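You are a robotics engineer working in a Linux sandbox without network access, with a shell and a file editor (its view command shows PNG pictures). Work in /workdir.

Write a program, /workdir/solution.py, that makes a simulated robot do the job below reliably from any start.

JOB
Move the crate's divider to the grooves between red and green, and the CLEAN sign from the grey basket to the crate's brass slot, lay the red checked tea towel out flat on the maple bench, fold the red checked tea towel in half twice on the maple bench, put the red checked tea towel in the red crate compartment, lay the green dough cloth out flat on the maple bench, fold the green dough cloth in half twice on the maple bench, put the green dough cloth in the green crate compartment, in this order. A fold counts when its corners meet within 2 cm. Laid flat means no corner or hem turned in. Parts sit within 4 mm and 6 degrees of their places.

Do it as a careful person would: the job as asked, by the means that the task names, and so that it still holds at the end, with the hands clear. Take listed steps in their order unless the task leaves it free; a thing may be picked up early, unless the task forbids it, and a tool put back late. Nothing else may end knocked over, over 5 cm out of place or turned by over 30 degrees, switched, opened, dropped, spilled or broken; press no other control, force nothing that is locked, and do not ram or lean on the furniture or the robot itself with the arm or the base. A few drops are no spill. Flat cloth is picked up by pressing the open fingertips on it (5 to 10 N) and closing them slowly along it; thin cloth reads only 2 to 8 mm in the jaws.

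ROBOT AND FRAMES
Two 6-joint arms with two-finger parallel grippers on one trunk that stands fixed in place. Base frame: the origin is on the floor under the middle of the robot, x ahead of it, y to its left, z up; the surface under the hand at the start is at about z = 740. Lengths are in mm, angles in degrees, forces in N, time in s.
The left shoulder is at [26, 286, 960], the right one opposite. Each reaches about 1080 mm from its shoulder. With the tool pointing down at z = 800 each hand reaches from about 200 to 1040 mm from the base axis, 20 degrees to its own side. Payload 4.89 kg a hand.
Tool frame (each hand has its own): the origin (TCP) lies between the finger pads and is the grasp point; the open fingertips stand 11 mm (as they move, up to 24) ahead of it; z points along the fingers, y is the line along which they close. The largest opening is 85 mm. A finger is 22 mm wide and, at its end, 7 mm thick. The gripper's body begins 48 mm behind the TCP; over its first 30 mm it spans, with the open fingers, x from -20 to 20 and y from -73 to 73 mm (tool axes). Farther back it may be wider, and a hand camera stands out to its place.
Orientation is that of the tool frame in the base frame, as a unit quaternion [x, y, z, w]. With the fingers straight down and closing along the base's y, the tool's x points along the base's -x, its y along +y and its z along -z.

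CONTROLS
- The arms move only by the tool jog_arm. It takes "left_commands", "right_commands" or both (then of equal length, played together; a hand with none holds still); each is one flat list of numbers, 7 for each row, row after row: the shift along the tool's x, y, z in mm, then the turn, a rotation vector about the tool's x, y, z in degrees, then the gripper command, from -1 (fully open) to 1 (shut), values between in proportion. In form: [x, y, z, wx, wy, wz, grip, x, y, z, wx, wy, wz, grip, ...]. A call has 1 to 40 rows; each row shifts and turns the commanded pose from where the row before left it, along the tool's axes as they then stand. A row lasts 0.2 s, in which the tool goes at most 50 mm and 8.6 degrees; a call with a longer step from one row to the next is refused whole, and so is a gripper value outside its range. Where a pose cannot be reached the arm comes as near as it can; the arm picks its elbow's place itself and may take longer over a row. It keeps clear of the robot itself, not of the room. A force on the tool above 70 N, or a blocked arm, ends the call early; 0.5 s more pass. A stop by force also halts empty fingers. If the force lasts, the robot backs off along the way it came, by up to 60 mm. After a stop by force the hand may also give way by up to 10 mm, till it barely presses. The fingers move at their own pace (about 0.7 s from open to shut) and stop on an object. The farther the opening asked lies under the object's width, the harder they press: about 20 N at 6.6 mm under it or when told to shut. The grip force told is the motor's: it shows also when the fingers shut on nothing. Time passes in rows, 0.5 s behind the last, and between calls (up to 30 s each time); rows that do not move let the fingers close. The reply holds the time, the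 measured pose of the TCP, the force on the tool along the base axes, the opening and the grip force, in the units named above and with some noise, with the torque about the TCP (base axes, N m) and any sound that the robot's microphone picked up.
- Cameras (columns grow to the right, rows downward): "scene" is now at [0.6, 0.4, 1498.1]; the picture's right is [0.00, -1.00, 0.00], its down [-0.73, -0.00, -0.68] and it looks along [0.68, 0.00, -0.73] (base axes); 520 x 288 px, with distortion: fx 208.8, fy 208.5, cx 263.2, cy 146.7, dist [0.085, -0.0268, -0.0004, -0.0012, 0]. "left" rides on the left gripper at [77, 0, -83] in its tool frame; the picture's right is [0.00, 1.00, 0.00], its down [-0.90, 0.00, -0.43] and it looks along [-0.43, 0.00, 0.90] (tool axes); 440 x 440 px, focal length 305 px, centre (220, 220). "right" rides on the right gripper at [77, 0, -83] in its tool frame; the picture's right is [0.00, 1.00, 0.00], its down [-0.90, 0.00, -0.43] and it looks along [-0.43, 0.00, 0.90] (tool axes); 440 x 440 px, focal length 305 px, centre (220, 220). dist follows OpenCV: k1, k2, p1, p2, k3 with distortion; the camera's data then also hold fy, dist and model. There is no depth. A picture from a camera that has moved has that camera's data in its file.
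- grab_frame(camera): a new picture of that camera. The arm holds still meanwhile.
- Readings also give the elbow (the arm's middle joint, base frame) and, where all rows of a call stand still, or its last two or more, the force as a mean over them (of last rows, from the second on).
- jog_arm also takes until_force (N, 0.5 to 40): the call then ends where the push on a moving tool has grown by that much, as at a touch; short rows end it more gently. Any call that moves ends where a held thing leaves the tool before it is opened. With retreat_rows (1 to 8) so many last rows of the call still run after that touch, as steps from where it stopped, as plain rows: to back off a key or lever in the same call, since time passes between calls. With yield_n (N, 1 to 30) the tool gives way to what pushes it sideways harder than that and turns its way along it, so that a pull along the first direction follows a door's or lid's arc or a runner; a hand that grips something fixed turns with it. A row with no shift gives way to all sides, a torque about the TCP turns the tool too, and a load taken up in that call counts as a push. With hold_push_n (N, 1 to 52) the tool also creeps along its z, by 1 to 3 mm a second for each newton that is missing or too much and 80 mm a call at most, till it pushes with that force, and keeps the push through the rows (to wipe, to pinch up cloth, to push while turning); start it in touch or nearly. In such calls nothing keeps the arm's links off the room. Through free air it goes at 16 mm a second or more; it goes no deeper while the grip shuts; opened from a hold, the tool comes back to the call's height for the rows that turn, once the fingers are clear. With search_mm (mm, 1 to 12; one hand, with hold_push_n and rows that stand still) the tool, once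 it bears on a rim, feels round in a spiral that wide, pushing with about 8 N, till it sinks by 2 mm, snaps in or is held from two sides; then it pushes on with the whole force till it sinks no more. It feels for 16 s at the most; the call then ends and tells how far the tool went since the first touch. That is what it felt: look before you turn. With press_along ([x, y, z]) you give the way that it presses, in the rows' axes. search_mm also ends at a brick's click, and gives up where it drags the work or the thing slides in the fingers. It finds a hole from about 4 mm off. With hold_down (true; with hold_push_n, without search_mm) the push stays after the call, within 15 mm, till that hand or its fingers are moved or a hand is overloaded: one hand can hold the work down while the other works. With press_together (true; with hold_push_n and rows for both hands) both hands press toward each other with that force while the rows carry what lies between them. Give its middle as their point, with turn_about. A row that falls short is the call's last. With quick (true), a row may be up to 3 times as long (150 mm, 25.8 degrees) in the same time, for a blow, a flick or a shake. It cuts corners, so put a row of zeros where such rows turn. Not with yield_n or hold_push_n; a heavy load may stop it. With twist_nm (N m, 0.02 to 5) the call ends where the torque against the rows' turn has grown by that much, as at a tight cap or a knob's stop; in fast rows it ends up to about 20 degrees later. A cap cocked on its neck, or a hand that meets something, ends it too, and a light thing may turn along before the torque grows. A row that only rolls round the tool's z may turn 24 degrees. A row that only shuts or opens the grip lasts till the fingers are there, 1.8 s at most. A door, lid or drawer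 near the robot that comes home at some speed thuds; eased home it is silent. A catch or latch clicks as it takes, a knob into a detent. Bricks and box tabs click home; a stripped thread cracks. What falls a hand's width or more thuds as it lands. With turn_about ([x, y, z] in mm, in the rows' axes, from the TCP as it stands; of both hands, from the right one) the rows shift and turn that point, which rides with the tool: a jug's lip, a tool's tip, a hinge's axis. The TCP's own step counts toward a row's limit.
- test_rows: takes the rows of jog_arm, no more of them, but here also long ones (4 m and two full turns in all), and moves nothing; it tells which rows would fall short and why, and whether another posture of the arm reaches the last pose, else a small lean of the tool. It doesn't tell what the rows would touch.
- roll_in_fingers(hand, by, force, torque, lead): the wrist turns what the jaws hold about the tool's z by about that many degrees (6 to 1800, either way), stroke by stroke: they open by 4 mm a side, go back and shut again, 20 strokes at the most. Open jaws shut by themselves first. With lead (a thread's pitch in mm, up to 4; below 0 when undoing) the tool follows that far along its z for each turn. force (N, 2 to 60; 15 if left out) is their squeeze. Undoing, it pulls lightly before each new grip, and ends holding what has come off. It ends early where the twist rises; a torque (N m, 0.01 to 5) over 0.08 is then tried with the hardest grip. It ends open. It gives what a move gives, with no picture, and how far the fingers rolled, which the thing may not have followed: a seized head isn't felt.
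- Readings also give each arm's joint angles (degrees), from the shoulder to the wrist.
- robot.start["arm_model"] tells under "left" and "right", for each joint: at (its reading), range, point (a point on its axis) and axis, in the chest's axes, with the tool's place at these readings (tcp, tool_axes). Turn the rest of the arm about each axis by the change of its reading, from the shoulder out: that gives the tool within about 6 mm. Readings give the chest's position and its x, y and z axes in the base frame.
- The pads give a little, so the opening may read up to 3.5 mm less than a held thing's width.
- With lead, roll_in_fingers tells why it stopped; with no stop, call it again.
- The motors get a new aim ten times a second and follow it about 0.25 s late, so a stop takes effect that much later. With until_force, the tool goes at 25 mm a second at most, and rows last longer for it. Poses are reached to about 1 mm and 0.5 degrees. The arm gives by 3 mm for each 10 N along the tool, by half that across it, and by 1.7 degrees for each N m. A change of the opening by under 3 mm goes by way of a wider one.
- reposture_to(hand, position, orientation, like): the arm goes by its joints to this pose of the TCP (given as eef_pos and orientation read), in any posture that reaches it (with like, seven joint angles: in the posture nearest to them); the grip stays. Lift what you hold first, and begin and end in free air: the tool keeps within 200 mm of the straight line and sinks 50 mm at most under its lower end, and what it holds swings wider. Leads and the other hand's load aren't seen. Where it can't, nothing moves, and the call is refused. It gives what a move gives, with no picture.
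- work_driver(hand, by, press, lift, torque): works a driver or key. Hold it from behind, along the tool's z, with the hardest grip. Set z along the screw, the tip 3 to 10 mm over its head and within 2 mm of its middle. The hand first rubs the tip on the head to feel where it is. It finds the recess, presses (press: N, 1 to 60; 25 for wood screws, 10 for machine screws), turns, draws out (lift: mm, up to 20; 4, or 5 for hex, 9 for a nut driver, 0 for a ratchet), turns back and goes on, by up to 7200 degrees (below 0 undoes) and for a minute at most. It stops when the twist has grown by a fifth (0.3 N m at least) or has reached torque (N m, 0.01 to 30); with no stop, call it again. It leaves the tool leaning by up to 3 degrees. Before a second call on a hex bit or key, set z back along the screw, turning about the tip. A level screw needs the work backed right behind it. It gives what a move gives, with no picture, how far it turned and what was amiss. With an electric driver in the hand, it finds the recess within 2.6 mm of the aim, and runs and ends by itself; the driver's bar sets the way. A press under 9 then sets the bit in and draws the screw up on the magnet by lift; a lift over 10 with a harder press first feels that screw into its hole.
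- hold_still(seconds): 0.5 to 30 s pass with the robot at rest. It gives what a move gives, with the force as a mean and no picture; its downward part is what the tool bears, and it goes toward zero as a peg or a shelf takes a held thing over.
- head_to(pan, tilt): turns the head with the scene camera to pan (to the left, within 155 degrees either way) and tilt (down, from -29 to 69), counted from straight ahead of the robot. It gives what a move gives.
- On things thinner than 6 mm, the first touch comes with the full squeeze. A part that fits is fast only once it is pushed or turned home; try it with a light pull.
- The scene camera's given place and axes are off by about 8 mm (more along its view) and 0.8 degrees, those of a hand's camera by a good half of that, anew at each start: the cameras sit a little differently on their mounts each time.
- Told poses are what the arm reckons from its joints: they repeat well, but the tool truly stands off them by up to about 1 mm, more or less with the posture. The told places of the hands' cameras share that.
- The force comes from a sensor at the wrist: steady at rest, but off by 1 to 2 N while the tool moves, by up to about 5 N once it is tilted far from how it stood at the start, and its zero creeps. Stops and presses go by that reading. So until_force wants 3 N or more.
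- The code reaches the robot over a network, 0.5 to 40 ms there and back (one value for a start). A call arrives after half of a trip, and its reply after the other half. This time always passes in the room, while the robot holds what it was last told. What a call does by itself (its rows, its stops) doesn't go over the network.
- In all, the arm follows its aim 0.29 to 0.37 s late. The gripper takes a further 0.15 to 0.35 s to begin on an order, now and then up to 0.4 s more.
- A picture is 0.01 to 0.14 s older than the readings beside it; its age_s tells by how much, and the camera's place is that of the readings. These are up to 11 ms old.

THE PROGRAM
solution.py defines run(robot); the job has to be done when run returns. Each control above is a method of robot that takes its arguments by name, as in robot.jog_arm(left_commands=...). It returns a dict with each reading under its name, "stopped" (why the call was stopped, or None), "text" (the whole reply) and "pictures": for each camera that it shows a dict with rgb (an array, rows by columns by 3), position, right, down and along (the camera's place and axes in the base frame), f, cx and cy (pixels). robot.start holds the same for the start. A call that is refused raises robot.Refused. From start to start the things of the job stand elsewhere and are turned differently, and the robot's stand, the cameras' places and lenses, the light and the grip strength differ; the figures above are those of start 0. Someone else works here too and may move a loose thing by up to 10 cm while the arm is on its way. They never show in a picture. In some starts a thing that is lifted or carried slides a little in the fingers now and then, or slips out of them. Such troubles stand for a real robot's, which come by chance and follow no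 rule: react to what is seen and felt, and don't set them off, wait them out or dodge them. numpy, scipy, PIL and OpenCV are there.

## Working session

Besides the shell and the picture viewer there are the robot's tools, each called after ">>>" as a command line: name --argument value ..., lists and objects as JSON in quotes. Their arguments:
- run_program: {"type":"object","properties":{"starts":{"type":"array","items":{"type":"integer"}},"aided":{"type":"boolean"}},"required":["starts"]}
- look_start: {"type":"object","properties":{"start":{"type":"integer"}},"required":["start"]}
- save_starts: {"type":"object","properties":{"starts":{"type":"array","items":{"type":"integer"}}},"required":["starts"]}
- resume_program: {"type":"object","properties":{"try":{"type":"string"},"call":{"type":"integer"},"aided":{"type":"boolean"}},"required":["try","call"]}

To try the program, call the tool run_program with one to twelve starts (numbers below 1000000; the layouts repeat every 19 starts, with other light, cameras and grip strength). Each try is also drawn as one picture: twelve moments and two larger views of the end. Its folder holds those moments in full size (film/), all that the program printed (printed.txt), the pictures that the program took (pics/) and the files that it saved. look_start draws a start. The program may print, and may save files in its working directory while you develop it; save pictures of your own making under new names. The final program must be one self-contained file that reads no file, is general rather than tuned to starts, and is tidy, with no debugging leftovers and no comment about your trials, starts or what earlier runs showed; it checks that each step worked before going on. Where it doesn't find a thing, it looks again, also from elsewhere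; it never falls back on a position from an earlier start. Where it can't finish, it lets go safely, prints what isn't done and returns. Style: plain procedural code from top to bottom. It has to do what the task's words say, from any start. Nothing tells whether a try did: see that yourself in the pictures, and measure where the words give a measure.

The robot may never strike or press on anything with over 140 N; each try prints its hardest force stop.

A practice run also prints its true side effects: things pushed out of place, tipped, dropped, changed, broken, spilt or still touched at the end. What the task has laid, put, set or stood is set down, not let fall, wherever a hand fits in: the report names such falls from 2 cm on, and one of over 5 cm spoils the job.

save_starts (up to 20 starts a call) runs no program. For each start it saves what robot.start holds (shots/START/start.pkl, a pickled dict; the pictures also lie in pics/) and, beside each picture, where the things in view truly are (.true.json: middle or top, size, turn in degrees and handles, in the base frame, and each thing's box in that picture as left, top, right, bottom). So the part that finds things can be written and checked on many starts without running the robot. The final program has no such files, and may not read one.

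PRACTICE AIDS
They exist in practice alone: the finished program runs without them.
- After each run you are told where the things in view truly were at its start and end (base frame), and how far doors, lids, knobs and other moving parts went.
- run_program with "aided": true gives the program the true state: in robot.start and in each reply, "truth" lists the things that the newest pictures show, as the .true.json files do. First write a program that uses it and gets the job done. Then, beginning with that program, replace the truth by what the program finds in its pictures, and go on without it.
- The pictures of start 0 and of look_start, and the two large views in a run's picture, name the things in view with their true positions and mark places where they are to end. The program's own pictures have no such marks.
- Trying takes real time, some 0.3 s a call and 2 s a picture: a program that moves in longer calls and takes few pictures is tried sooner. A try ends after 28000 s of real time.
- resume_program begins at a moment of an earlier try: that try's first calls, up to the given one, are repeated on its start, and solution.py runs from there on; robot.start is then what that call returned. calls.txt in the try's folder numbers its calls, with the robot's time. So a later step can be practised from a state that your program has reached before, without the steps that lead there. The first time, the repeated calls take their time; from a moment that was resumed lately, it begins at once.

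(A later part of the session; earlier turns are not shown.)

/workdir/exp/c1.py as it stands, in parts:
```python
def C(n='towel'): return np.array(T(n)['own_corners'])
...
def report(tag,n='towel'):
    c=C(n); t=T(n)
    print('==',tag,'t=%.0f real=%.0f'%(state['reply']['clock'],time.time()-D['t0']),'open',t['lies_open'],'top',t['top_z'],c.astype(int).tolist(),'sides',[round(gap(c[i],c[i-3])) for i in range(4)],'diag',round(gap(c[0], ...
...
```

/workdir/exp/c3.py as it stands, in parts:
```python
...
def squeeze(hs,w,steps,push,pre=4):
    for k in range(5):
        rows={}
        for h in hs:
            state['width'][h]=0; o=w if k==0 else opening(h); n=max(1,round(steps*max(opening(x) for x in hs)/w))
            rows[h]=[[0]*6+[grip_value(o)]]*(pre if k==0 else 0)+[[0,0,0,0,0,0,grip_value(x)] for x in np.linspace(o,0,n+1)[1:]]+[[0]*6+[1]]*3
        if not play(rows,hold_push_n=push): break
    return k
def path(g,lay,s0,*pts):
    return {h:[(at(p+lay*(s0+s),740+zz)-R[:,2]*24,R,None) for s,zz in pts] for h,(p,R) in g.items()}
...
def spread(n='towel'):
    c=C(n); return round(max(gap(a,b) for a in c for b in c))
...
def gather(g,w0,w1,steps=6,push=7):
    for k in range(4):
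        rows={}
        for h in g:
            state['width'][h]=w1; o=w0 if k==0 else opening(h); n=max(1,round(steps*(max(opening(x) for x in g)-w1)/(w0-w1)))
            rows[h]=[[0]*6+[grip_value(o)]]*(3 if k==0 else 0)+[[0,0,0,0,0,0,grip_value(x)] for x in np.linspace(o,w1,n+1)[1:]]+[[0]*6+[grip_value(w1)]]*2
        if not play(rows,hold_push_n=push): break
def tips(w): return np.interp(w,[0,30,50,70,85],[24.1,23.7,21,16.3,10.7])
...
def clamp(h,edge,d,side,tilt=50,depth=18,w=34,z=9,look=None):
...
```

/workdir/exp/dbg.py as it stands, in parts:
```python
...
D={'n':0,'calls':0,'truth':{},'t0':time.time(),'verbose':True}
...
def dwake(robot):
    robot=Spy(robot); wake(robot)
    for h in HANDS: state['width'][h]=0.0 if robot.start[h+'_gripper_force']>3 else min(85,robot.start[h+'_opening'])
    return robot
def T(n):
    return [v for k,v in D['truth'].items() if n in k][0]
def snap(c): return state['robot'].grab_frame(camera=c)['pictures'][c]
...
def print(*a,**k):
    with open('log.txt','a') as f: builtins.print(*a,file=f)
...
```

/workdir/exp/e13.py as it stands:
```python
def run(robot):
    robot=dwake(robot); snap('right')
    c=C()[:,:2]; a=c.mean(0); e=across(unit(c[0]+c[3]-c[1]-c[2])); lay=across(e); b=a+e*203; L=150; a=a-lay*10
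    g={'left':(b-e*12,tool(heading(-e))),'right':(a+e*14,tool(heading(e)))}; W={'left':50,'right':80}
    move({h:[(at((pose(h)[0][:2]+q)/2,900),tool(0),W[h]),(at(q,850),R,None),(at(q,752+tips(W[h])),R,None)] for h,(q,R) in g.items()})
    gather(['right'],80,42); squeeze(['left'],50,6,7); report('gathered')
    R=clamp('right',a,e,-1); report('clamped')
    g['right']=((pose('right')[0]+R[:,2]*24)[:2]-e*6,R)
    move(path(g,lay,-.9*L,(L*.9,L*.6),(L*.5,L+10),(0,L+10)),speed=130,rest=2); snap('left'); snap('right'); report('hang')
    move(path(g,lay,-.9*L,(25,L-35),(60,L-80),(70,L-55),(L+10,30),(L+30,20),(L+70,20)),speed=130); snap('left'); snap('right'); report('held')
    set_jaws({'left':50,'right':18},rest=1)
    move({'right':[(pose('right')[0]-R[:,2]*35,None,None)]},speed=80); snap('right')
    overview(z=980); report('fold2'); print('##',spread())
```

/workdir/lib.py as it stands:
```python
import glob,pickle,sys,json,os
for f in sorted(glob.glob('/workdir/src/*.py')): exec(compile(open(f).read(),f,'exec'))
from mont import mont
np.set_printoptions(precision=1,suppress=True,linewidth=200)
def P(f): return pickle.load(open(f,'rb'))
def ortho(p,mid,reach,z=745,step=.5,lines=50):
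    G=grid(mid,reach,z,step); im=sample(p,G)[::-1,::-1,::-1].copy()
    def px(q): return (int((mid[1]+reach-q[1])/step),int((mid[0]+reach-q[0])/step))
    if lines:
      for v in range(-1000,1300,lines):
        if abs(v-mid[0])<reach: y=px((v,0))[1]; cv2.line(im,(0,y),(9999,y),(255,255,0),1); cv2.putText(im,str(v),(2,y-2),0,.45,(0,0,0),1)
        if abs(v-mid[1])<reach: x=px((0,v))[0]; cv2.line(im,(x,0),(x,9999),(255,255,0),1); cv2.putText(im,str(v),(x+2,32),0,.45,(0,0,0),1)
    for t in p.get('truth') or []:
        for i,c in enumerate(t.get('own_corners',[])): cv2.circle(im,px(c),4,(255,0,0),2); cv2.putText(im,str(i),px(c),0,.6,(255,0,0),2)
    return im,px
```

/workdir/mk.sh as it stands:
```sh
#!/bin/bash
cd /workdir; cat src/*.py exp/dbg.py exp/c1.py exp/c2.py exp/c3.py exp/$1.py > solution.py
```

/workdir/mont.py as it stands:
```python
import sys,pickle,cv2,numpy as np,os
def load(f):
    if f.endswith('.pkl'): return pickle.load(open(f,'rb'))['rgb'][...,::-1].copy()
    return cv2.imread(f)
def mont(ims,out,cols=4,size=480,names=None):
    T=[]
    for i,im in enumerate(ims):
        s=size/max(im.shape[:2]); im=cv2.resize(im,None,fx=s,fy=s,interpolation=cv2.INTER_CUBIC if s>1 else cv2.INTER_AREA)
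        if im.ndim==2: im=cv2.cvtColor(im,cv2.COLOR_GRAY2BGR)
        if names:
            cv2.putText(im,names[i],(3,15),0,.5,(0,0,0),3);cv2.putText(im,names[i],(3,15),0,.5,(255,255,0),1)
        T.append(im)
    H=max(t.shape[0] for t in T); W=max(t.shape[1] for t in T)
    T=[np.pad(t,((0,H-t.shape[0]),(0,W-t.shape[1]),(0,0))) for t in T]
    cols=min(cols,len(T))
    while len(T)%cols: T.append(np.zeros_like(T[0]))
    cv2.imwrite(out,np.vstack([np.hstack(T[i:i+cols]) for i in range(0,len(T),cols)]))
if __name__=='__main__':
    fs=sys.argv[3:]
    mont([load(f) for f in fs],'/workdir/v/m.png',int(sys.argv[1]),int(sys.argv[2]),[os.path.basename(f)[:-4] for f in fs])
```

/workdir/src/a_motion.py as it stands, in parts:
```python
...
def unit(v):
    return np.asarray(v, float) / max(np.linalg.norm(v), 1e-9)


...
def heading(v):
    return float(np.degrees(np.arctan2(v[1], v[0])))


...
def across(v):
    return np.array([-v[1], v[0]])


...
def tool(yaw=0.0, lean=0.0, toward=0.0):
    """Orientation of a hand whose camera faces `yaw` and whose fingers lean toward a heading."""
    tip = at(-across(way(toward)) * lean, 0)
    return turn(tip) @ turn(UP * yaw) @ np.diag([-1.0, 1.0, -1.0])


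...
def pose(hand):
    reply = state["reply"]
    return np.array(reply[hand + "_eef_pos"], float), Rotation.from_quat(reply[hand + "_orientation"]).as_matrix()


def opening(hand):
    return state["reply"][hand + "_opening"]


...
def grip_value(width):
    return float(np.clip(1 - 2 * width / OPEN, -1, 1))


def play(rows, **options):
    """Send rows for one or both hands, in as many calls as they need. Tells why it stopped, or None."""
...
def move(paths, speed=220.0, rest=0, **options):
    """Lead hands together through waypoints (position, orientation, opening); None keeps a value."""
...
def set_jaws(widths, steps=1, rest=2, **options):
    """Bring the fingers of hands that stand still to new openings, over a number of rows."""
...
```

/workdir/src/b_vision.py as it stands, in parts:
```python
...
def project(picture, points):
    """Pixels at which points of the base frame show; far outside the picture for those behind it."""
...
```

View /workdir/v/m.png

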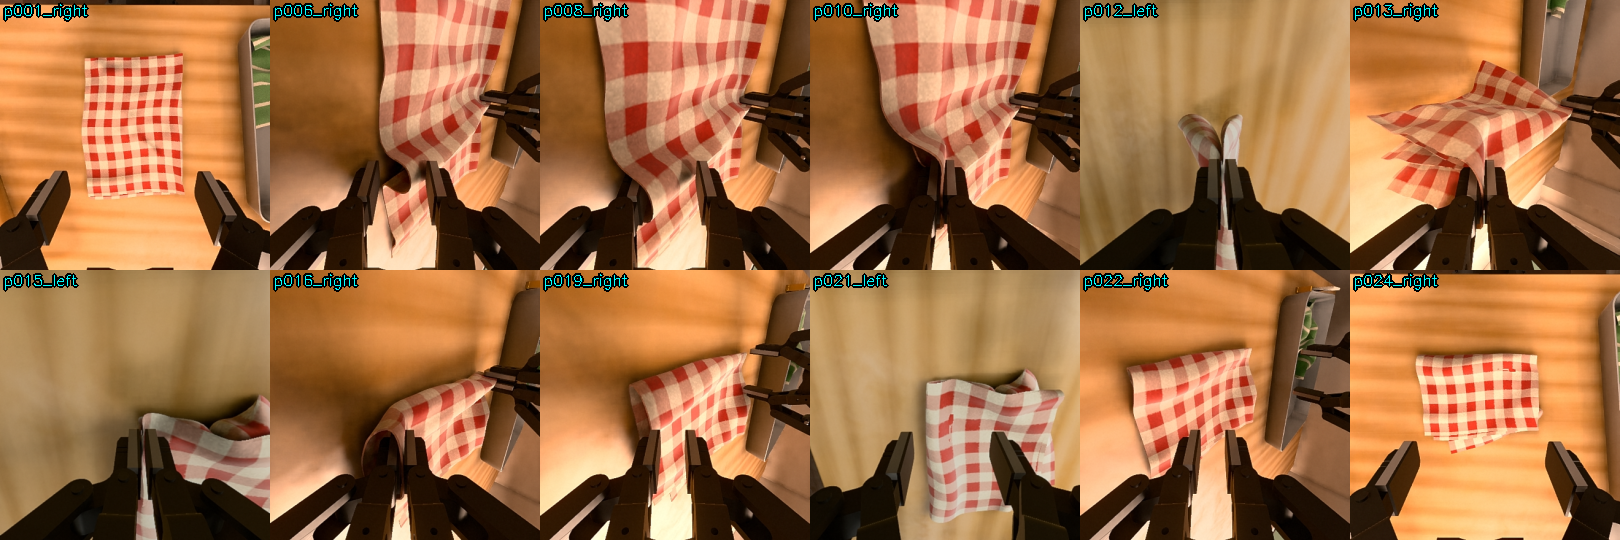

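```bash
cd /workdir && python3 - <<'EOF'
exec(open('lib.py').read())
ims=[]
for n in (6,8,10,13):
    p=P('runs/018_start152/p%03d_right.pkl'%n); im=p['rgb'][...,::-1].copy()
    im=(255*(im/255.)**.7).astype(np.uint8)
    for t in p['truth']:
        if 'towel' in t['name']:
            for i,c in enumerate(t['own_corners']): q=tuple(project(p,c).astype(int).tolist()); cv2.circle(im,q,2,(255,0,0),1); cv2.putText(im,str(i),q,0,.4,(255,0,0),1)
    ims.append(np.rot90(im[80:400,0:320]).copy())
mont(ims,'v/m.png',2,560)
EOF
```

```text
(no output)
```

View /workdir/v/m.png

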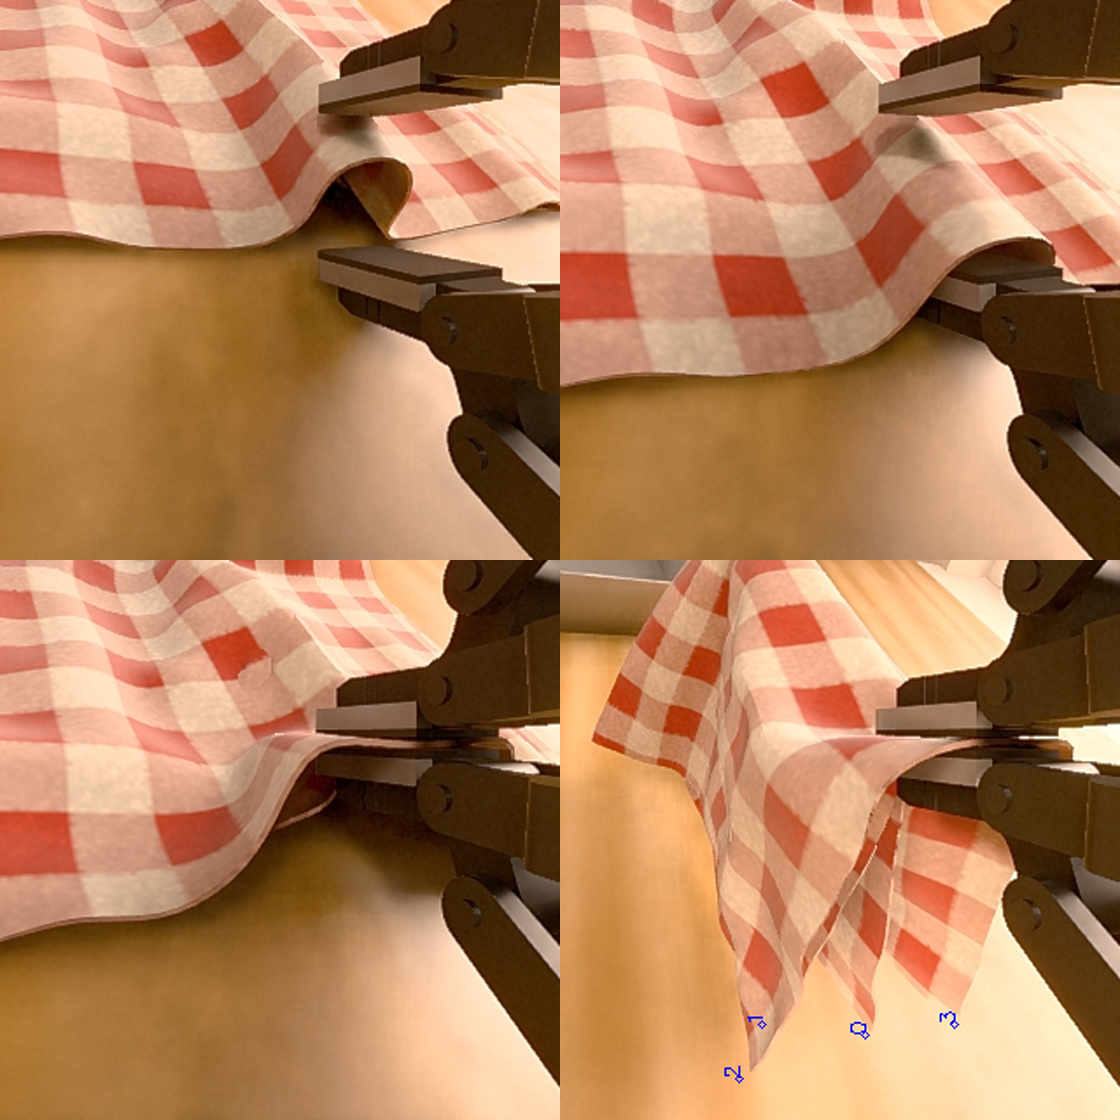

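```bash
cd /workdir && python3 - <<'EOF'
s=open('exp/e13.py').read()
s=s.replace("W={'left':50,'right':80}","W={'left':56,'right':85}").replace("a+e*14,","a+e*18,")
s=s.replace("gather(['right'],80,42); squeeze(['left'],50,6,7); report('gathered')","""gather(['right'],85,40); squeeze(['left'],56,6,7)
    move({'right':[(at(pose('right')[0],815),None,None),(at(a-e*45,785),tool(heading(e),45,heading(e)),85)]}); snap('right'); report('gathered')""")
s=s.replace("clamp('right',a,e,-1)","clamp('right',a,e,-1,tilt=57,depth=27,z=8,w=36)")
open('exp/e13.py','w').write(s)
EOF
./mk.sh e13
```

```text
(no output)
```

>>> resume_program --try "014_start152" --call 36 --aided true

```text
start 152: the program ran to its end; ended at 129 s after 26 calls; force stops 0; side effects: none; picture: runs/019_start152/film.png
truly, at the start (base frame, mm): linen crate middle [734.0, -473.0, 765.0], turned 109.0 degrees; crate divider middle [576.0, -529.0, 779.0], turned 109.0 degrees; clean sign middle [436.0, 289.0, 781.0], turned -86.0 degrees; red checked tea towel middle [717.0, 308.0, 759.0], its own corners [[808.0, 422.0, 746.0], [613.0, 412.0, 768.0], [653.0, 195.0, 747.0], [811.0, 207.0, 749.0]], 32% lying open; maple bench top [810.0, -10.0, 740.0], turned 90.0 degrees; red crate compartment top [641.0, -506.0, 746.0], turned 109.0 degrees; green dough cloth middle [545.0, 298.0, 758.0], its own corners [[617.0, 385.0, 767.0], [445.0, 386.0, 753.0], [459.0, 193.0, 745.0], [645.0, 208.0, 745.0]], 45% lying open; green crate compartment top [827.0, -440.0, 746.0], turned 109.0 degrees; grey wash basket middle [629.0, 302.0, 767.0], turned -86.0 degrees
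truly, at the end (base frame, mm): linen crate middle [734.0, -473.0, 765.0], turned 109.0 degrees; crate divider middle [576.0, -529.0, 779.0], turned 109.0 degrees; clean sign middle [436.0, 289.0, 781.0], turned -86.0 degrees; red checked tea towel middle [620.0, -36.0, 746.0], its own corners [[699.0, -134.0, 741.0], [693.0, -106.0, 741.0], [679.0, -140.0, 741.0], [693.0, -141.0, 745.0]], 27% lying open; maple bench top [810.0, -10.0, 740.0], turned 90.0 degrees; green dough cloth middle [548.0, 298.0, 758.0], its own corners [[642.0, 391.0, 745.0], [445.0, 386.0, 753.0], [460.0, 193.0, 745.0], [657.0, 210.0, 745.0]], 50% lying open; grey wash basket middle [629.0, 302.0, 767.0], turned -86.0 degrees
```

```bash
cd /workdir && grep -v pic runs/019_start152/log.txt | cut -c1-210 | head -22; tail -2 runs/019_start152/log.txt;  python3 mont.py 4 400 $(ls runs/019_start152/p*right.pkl | tail -8)
```

```text
  #2 jog 18r 3s t=82 l [651.4, 52.3, 771.3] F[0.5, 0.1, 0.9] o56.2 g0.0 r [665.5, -120.3, 763.7] F[0.3, -0.7, 0.8] o85.0 g0.1  
  #3 jog 11r 11s t=87 r [665.7, -120.9, 764.8] F[0.2, -0.2, 5.0] o40.3 g0.0  
  #4 jog 13r 14s t=92 l [652.2, 52.1, 766.1] F[1.2, 0.5, 6.6] o8.3 g18.4  
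  #5 jog 8r 8s t=94 r [665.4, -183.4, 782.7] F[-1.0, -0.4, -0.3] o85.3 g0.0  
== gathered t=94 real=38 open 0.44 top 777.0 [[788, -137, 741], [532, -141, 743], [530, -147, 747], [781, -139, 744]] sides [256, 7, 251, 8] diag 258 249
  #7 jog 14r 12s t=97 r [665.7, -162.3, 775.6] F[-1.2, -1.0, -1.3] o36.0 g0.1  
  #9 jog 4r 6s t=99 r [665.7, -120.7, 775.3] F[-0.8, -1.9, -1.7] o36.0 g0.1  
  #11 jog 6r 74s t=115 r [665.3, -120.8, 775.7] F[-1.2, -1.2, -2.0] o3.2 g3.1  
## clamped 3.2 3.1
== clamped t=115 real=132 open 0.44 top 788.0 [[790, -134, 741], [536, -141, 742], [534, -147, 747], [783, -137, 744]] sides [254, 8, 249, 8] diag 256 247
  #13 jog 13r 12s t=118 l [787.8, 54.9, 919.9] F[0.1, -0.6, -0.5] o4.0 g8.8 r [800.5, -124.1, 911.6] F[-1.6, -0.4, -1.9] o3.2 g3.0  
== hang t=118 real=145 open 0.11 top 923.0 [[799, -144, 791], [798, -115, 749], [791, -144, 776], [812, -149, 799]] sides [51, 40, 32, 16] diag 17 62
  #16 jog 15r 17s t=122 l [566.9, 50.9, 784.0] F[0.3, -0.8, 0.6] o4.0 g8.1 r [581.2, -128.6, 773.0] F[-1.0, 0.5, -1.8] o3.2 g2.9  
== held t=122 real=163 open 0.24 top 785.0 [[699, -134, 741], [693, -106, 741], [679, -140, 741], [693, -141, 745]] sides [29, 37, 15, 10] diag 21 35
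  #19 jog 2r 5s t=124 l [567.2, 50.9, 784.1] F[0.3, 0.0, 0.3] o50.4 g0.1 r [581.2, -128.5, 773.1] F[-1.1, -1.3, -2.1] o18.0 g0.0  
  #20 jog 3r 3s t=125 r [581.4, -158.6, 791.9] F[-1.5, -1.3, -1.9] o18.4 g0.1  
  #22 jog 3r 3s t=126 l [567.1, 50.9, 859.8] F[0.0, -0.1, -0.2] o50.4 g0.2 r [581.1, -158.1, 860.7] F[-1.7, -0.9, -2.3] o18.0 g0.0  
  #25 jog 11r 4s t=129 l [501.2, 300.9, 999.9] F[0.0, 0.0, 0.1] o50.4 g0.0 r [670.3, -34.8, 979.7] F[-1.1, -1.5, -2.4] o85.3 g0.2  
== fold2 t=129 real=180 open 0.27 top 769.0 [[699, -134, 741], [693, -106, 741], [679, -140, 741], [693, -141, 745]] sides [29, 37, 15, 10] diag 21 35
## 37
== fold2 t=129 real=180 open 0.27 top 769.0 [[699, -134, 741], [693, -106, 741], [679, -140, 741], [693, -141, 745]] sides [29, 37, 15, 10] diag 21 35
## 37
```

View /workdir/v/m.png

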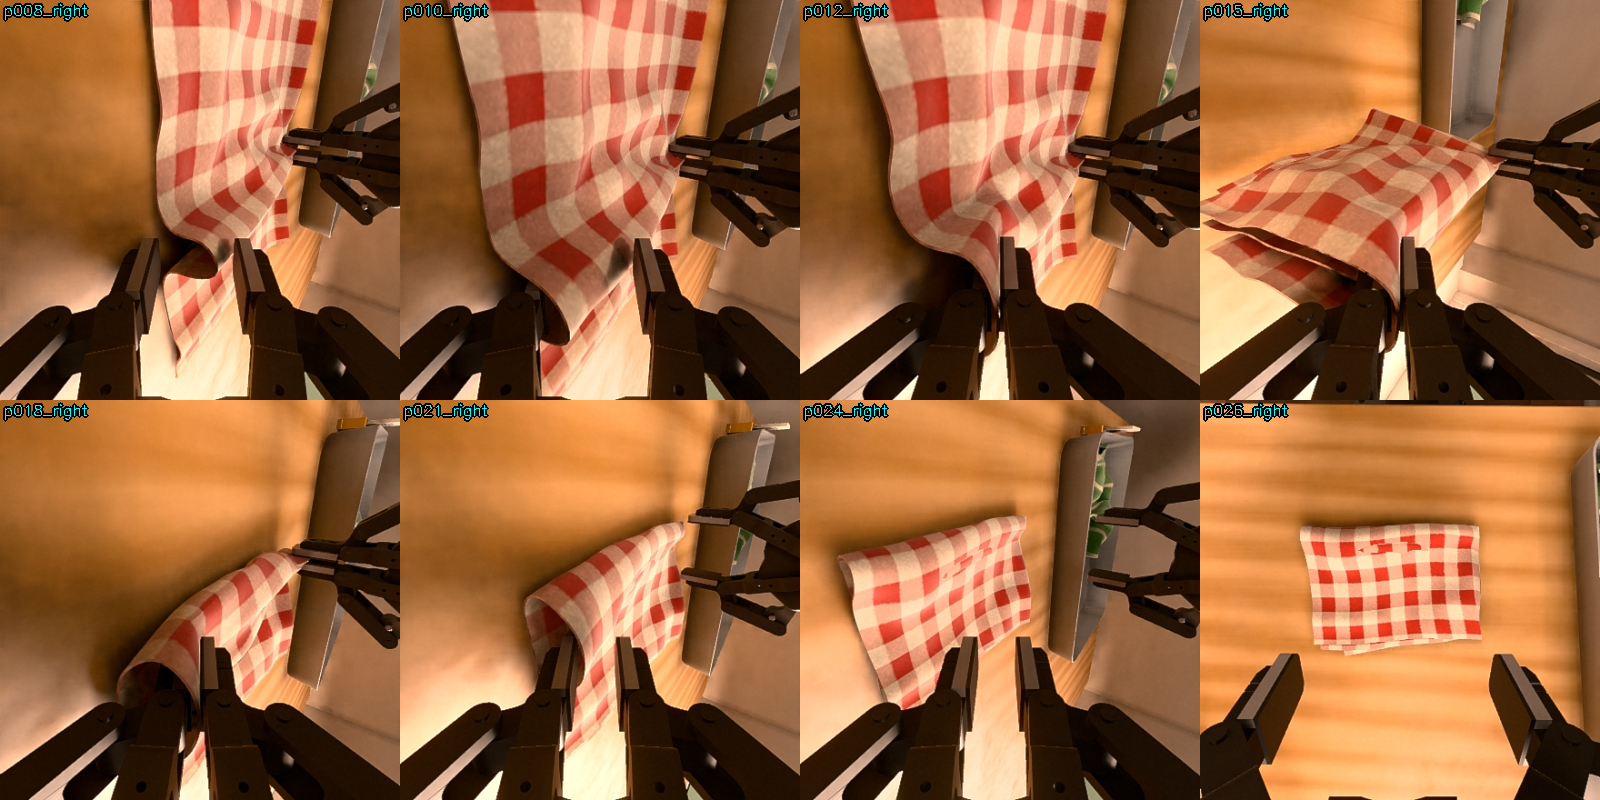

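```bash
cd /workdir && cat >> lib.py <<'EOF'
def marked(p,gamma=.7,s=2):
    im=cv2.resize((255*(p['rgb'][...,::-1]/255.)**gamma).astype(np.uint8),None,fx=s,fy=s,interpolation=cv2.INTER_CUBIC)
    for t in p.get('truth') or []:
        for i,c in enumerate(t.get('own_corners',[])): q=tuple(((project(p,c)+.5)*s).astype(int).tolist()); cv2.circle(im,q,3,(255,0,0),1); cv2.putText(im,str(i),q,0,.5,(255,0,0),1)
    return im
EOF
python3 - <<'EOF'
exec(open('lib.py').read())
d='runs/019_start152/p%03d_%s.pkl'
mont([marked(P(d%(6,'right')),.5,2)[150:700,165:715],marked(P(d%(15,'right')),.6,2)[200:750,0:550],marked(P(d%(26,'right')),.8,4)[450:1100,400:1300],marked(P(d%(14,'left')),.6,3)[450:1000,385:935],marked(P(d%(12,'right')),.5,3)[600:1200,300:900],marked(P(d%(23,'left')),.7,2)[250:800,300:850]],'v/m.png',3,530)
EOF
```

```text
(no output)
```

View /workdir/v/m.png

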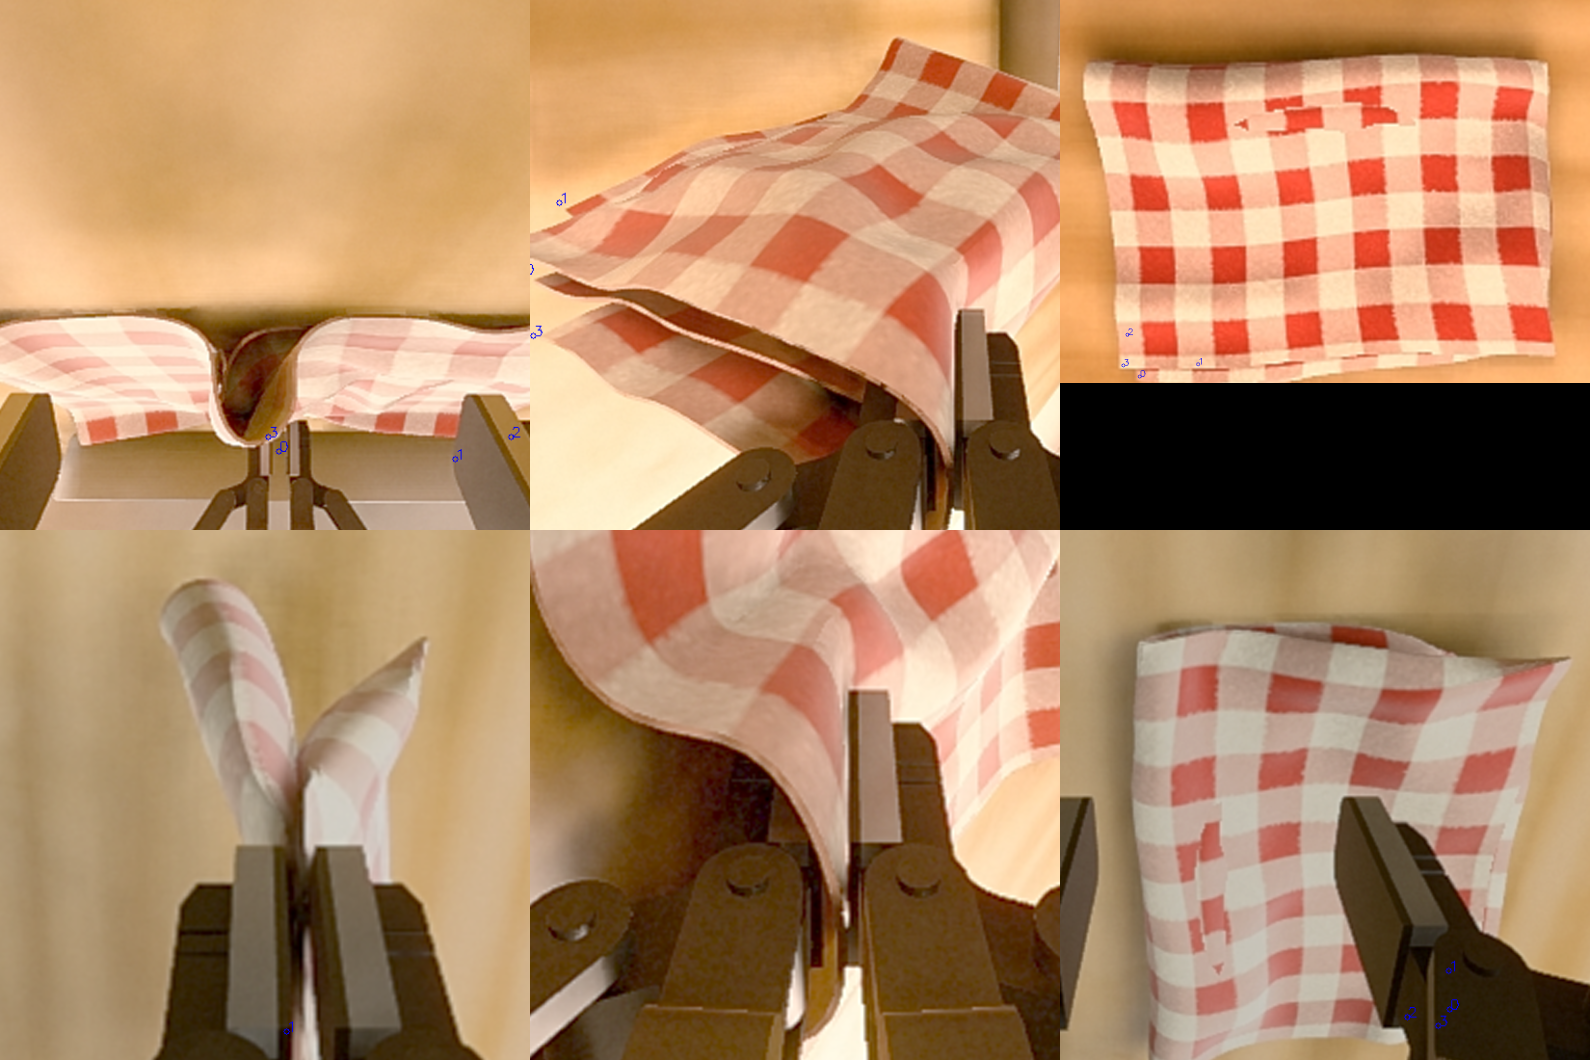

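```bash
cd /workdir
cat >> exp/c3.py <<'EOF'
def squeeze2(G,steps=6,push=7):
    """G: hand -> (w, total shift)"""
    for k in range(5):
        rows={}; n=max(1,round(steps*max(opening(h)/G[h][0] for h in G)))
        for h,(w,sh) in G.items():
            state['width'][h]=0; o=w if k==0 else opening(h); d=pose(h)[1].T@at(sh,0)*o/w/n
            rows[h]=[[0]*6+[grip_value(o)]]*(3 if k==0 else 0)+[[*d,0,0,0,grip_value(x)] for x in np.linspace(o,0,n+1)[1:]]+[[0]*6+[1]]*2
        if not play(rows,hold_push_n=push): break
    print('## squeezed',[(opening(h),state['reply'][h+'_gripper_force'],float(pose(h)[0][2])) for h in G])
def kite(p,out,w,L,tag,h='right'):
    R=tool(heading(-out)); g={h:(p,R)}
    move({h:[(at(p,850),R,w),(at(p,748+tips(w)),R,w)]}); snap(h)
    squeeze2({h:(w,out*.5)},10,5); snap(h); report(tag+' pinched')
    move(path(g,out,0,(-20,L*.45),(-L*.5,L*.85),(-L*.9,L+15)),speed=120,rest=2); snap(h); snap('left'); report(tag+' hang'); print('##',opening(h),spread())
    move(path(g,out,-.9*L,(25,L-40),(60,L-80),(L-30,30),(L,12)),speed=120); snap('left'); report(tag+' held')
    move({h:[(pose(h)[0]+UP,None,60)]},rest=3); move({h:[(at(pose(h)[0],860),None,None),(at(np.array(T('towel')['centre'][:2])+(50,0),960),tool(0,-25),85)]}); snap(h); report(tag); print('##',spread())
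EOF
cat > exp/e12.py <<'EOF'
def run(robot):
    robot=dwake(robot); D['verbose']=False; snap('right')
    move({'left':[(at((430,200),900),tool(-50,40,-50),85)]})
    c=C()[:,:2].mean(0); out=way(-38)
    kite(c-out*22,out,80,230,'corner')
EOF
./mk.sh e12
```

```text
(no output)
```

>>> resume_program --try "014_start152" --call 56 --aided true

```text
start 152: the program ran to its end; ended at 138 s after 14 calls; force stops 0; side effects: none; picture: runs/020_start152/film.png
truly, at the start (base frame, mm): linen crate middle [734.0, -473.0, 765.0], turned 109.0 degrees; crate divider middle [576.0, -529.0, 779.0], turned 109.0 degrees; clean sign middle [436.0, 289.0, 781.0], turned -86.0 degrees; red checked tea towel middle [717.0, 308.0, 759.0], its own corners [[808.0, 422.0, 746.0], [613.0, 412.0, 768.0], [653.0, 195.0, 747.0], [811.0, 207.0, 749.0]], 32% lying open; maple bench top [810.0, -10.0, 740.0], turned 90.0 degrees; red crate compartment top [641.0, -506.0, 746.0], turned 109.0 degrees; green dough cloth middle [545.0, 298.0, 758.0], its own corners [[617.0, 385.0, 767.0], [445.0, 386.0, 753.0], [459.0, 193.0, 745.0], [645.0, 208.0, 745.0]], 45% lying open; green crate compartment top [827.0, -440.0, 746.0], turned 109.0 degrees; grey wash basket middle [629.0, 302.0, 767.0], turned -86.0 degrees
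truly, at the end (base frame, mm): linen crate middle [734.0, -473.0, 765.0], turned 109.0 degrees; clean sign middle [436.0, 289.0, 781.0], turned -86.0 degrees; red checked tea towel middle [624.0, -65.0, 758.0], its own corners [[706.0, -163.0, 754.0], [699.0, -146.0, 749.0], [697.0, -148.0, 749.0], [705.0, -165.0, 755.0]], 16% lying open; maple bench top [810.0, -10.0, 740.0], turned 90.0 degrees; green dough cloth middle [548.0, 298.0, 758.0], its own corners [[642.0, 391.0, 745.0], [445.0, 386.0, 753.0], [460.0, 193.0, 745.0], [657.0, 210.0, 745.0]], 50% lying open; grey wash basket middle [629.0, 302.0, 767.0], turned -86.0 degrees
```

```bash
cd /workdir && cat > exp/e13.py <<'EOF'
def run(robot):
    robot=dwake(robot); snap('right'); D['verbose']=False
    c=C()[:,:2]; a=c.mean(0); e=across(unit(c[0]+c[3]-c[1]-c[2])); lay=across(e); b=a+e*203; L=150
    g={'left':(b-e*12,tool(heading(-e))),'right':(a+e*14-lay*8,tool(heading(e)-90,3,heading(e)))}; W={'left':56,'right':52}
    move({h:[(at((pose(h)[0][:2]+q)/2,900),tool(0),W[h]),(at(q,850),R,None),(at(q,752+tips(W[h])),R,None)] for h,(q,R) in g.items()}); snap('right')
    squeeze2({'left':(56,e*.5),'right':(52,e*24)},8); snap('right'); report('pinched')
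    g['right']=(pose('right')[0][:2],g['right'][1])
    move(path(g,lay,-.9*L,(L*.9,L*.6),(L*.5,L+10),(0,L+10)),speed=130,rest=2); snap('right'); report('hang')
    move(path(g,lay,-.9*L,(25,L-35),(60,L-80),(70,L-55),(L+10,30),(L+30,20),(L+70,20)),speed=130); snap('right'); report('held')
    set_jaws({'left':50,'right':50},rest=1)
    move({h:[(at(pose(h)[0],860),None,None)] for h in HANDS},speed=150); snap('right');c=T('towel')['centre']
    move({'left':[(at((500,300),1000),tool(0),None)],'right':[(at((c[0]+50,c[1]),960),tool(0,-25),85)]}); snap('right'); report('fold2'); print('##',spread())
EOF
./mk.sh e13
```

```text
(no output)
```

>>> resume_program --try "014_start152" --call 36 --aided true

```text
start 152: the program ran to its end; ended at 98 s after 14 calls; force stops 0; side effects: none; picture: runs/021_start152/film.png
truly, at the start (base frame, mm): linen crate middle [734.0, -473.0, 765.0], turned 109.0 degrees; crate divider middle [576.0, -529.0, 779.0], turned 109.0 degrees; clean sign middle [436.0, 289.0, 781.0], turned -86.0 degrees; red checked tea towel middle [717.0, 308.0, 759.0], its own corners [[808.0, 422.0, 746.0], [613.0, 412.0, 768.0], [653.0, 195.0, 747.0], [811.0, 207.0, 749.0]], 32% lying open; maple bench top [810.0, -10.0, 740.0], turned 90.0 degrees; red crate compartment top [641.0, -506.0, 746.0], turned 109.0 degrees; green dough cloth middle [545.0, 298.0, 758.0], its own corners [[617.0, 385.0, 767.0], [445.0, 386.0, 753.0], [459.0, 193.0, 745.0], [645.0, 208.0, 745.0]], 45% lying open; green crate compartment top [827.0, -440.0, 746.0], turned 109.0 degrees; grey wash basket middle [629.0, 302.0, 767.0], turned -86.0 degrees
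truly, at the end (base frame, mm): linen crate middle [734.0, -473.0, 765.0], turned 109.0 degrees; crate divider middle [576.0, -529.0, 779.0], turned 109.0 degrees; clean sign middle [436.0, 289.0, 781.0], turned -86.0 degrees; red checked tea towel middle [634.0, -9.0, 751.0], its own corners [[767.0, -8.0, 742.0], [720.0, -75.0, 743.0], [666.0, -141.0, 741.0], [708.0, -119.0, 742.0]], 33% lying open; maple bench top [810.0, -10.0, 740.0], turned 90.0 degrees; green dough cloth middle [548.0, 298.0, 758.0], its own corners [[642.0, 391.0, 745.0], [445.0, 386.0, 753.0], [460.0, 193.0, 745.0], [657.0, 210.0, 745.0]], 50% lying open; grey wash basket middle [629.0, 302.0, 767.0], turned -86.0 degrees
```

```bash
cd /workdir && cat runs/02[01]_start152/log.txt | cut -c1-200 && python3 mont.py 6 270 $(ls runs/02[01]_start152/p*.pkl | grep -v p001)
```

```text
## squeezed [(6.8, 15.1, 765.6)]
== corner pinched t=123 real=18 open 0.22 top 775.0 [[686, -137, 769], [677, -133, 754], [677, -133, 753], [682, -139, 771]] sides [18, 1, 20, 5] diag 19 19
== corner hang t=127 real=32 open 0.12 top 1015.0 [[520, -11, 1010], [511, -6, 996], [511, -7, 994], [516, -13, 1011]] sides [17, 2, 19, 5] diag 19 17
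## 6.8 19
== corner held t=131 real=45 open 0.15 top 789.0 [[702, -152, 779], [693, -147, 765], [693, -148, 763], [698, -154, 780]] sides [17, 2, 19, 5] diag 19 17
== corner t=138 real=53 open 0.16 top 786.0 [[706, -163, 754], [699, -146, 749], [697, -148, 749], [705, -165, 755]] sides [19, 3, 20, 2] diag 18 21
## 21
  #1 pic right
## squeezed [(8.3, 18.1, 766.0), (6.5, 4.7, 766.2)]
== pinched t=85 real=16 open 0.45 top 765.0 [[804, -119, 741], [514, -125, 743], [512, -131, 747], [795, -122, 744]] sides [290, 7, 283, 10] diag 292 281
== hang t=88 real=26 open 0.17 top 913.0 [[764, -57, 741], [731, -75, 742], [758, -127, 774], [839, -130, 803]] sides [38, 67, 86, 122] diag 78 136
== held t=92 real=37 open 0.31 top 778.0 [[766, -7, 742], [719, -75, 743], [666, -141, 741], [708, -115, 741]] sides [83, 85, 49, 123] diag 167 42
== fold2 t=98 real=45 open 0.33 top 774.0 [[767, -8, 742], [720, -75, 743], [666, -141, 741], [708, -119, 742]] sides [82, 85, 47, 126] diag 167 46
## 167
```

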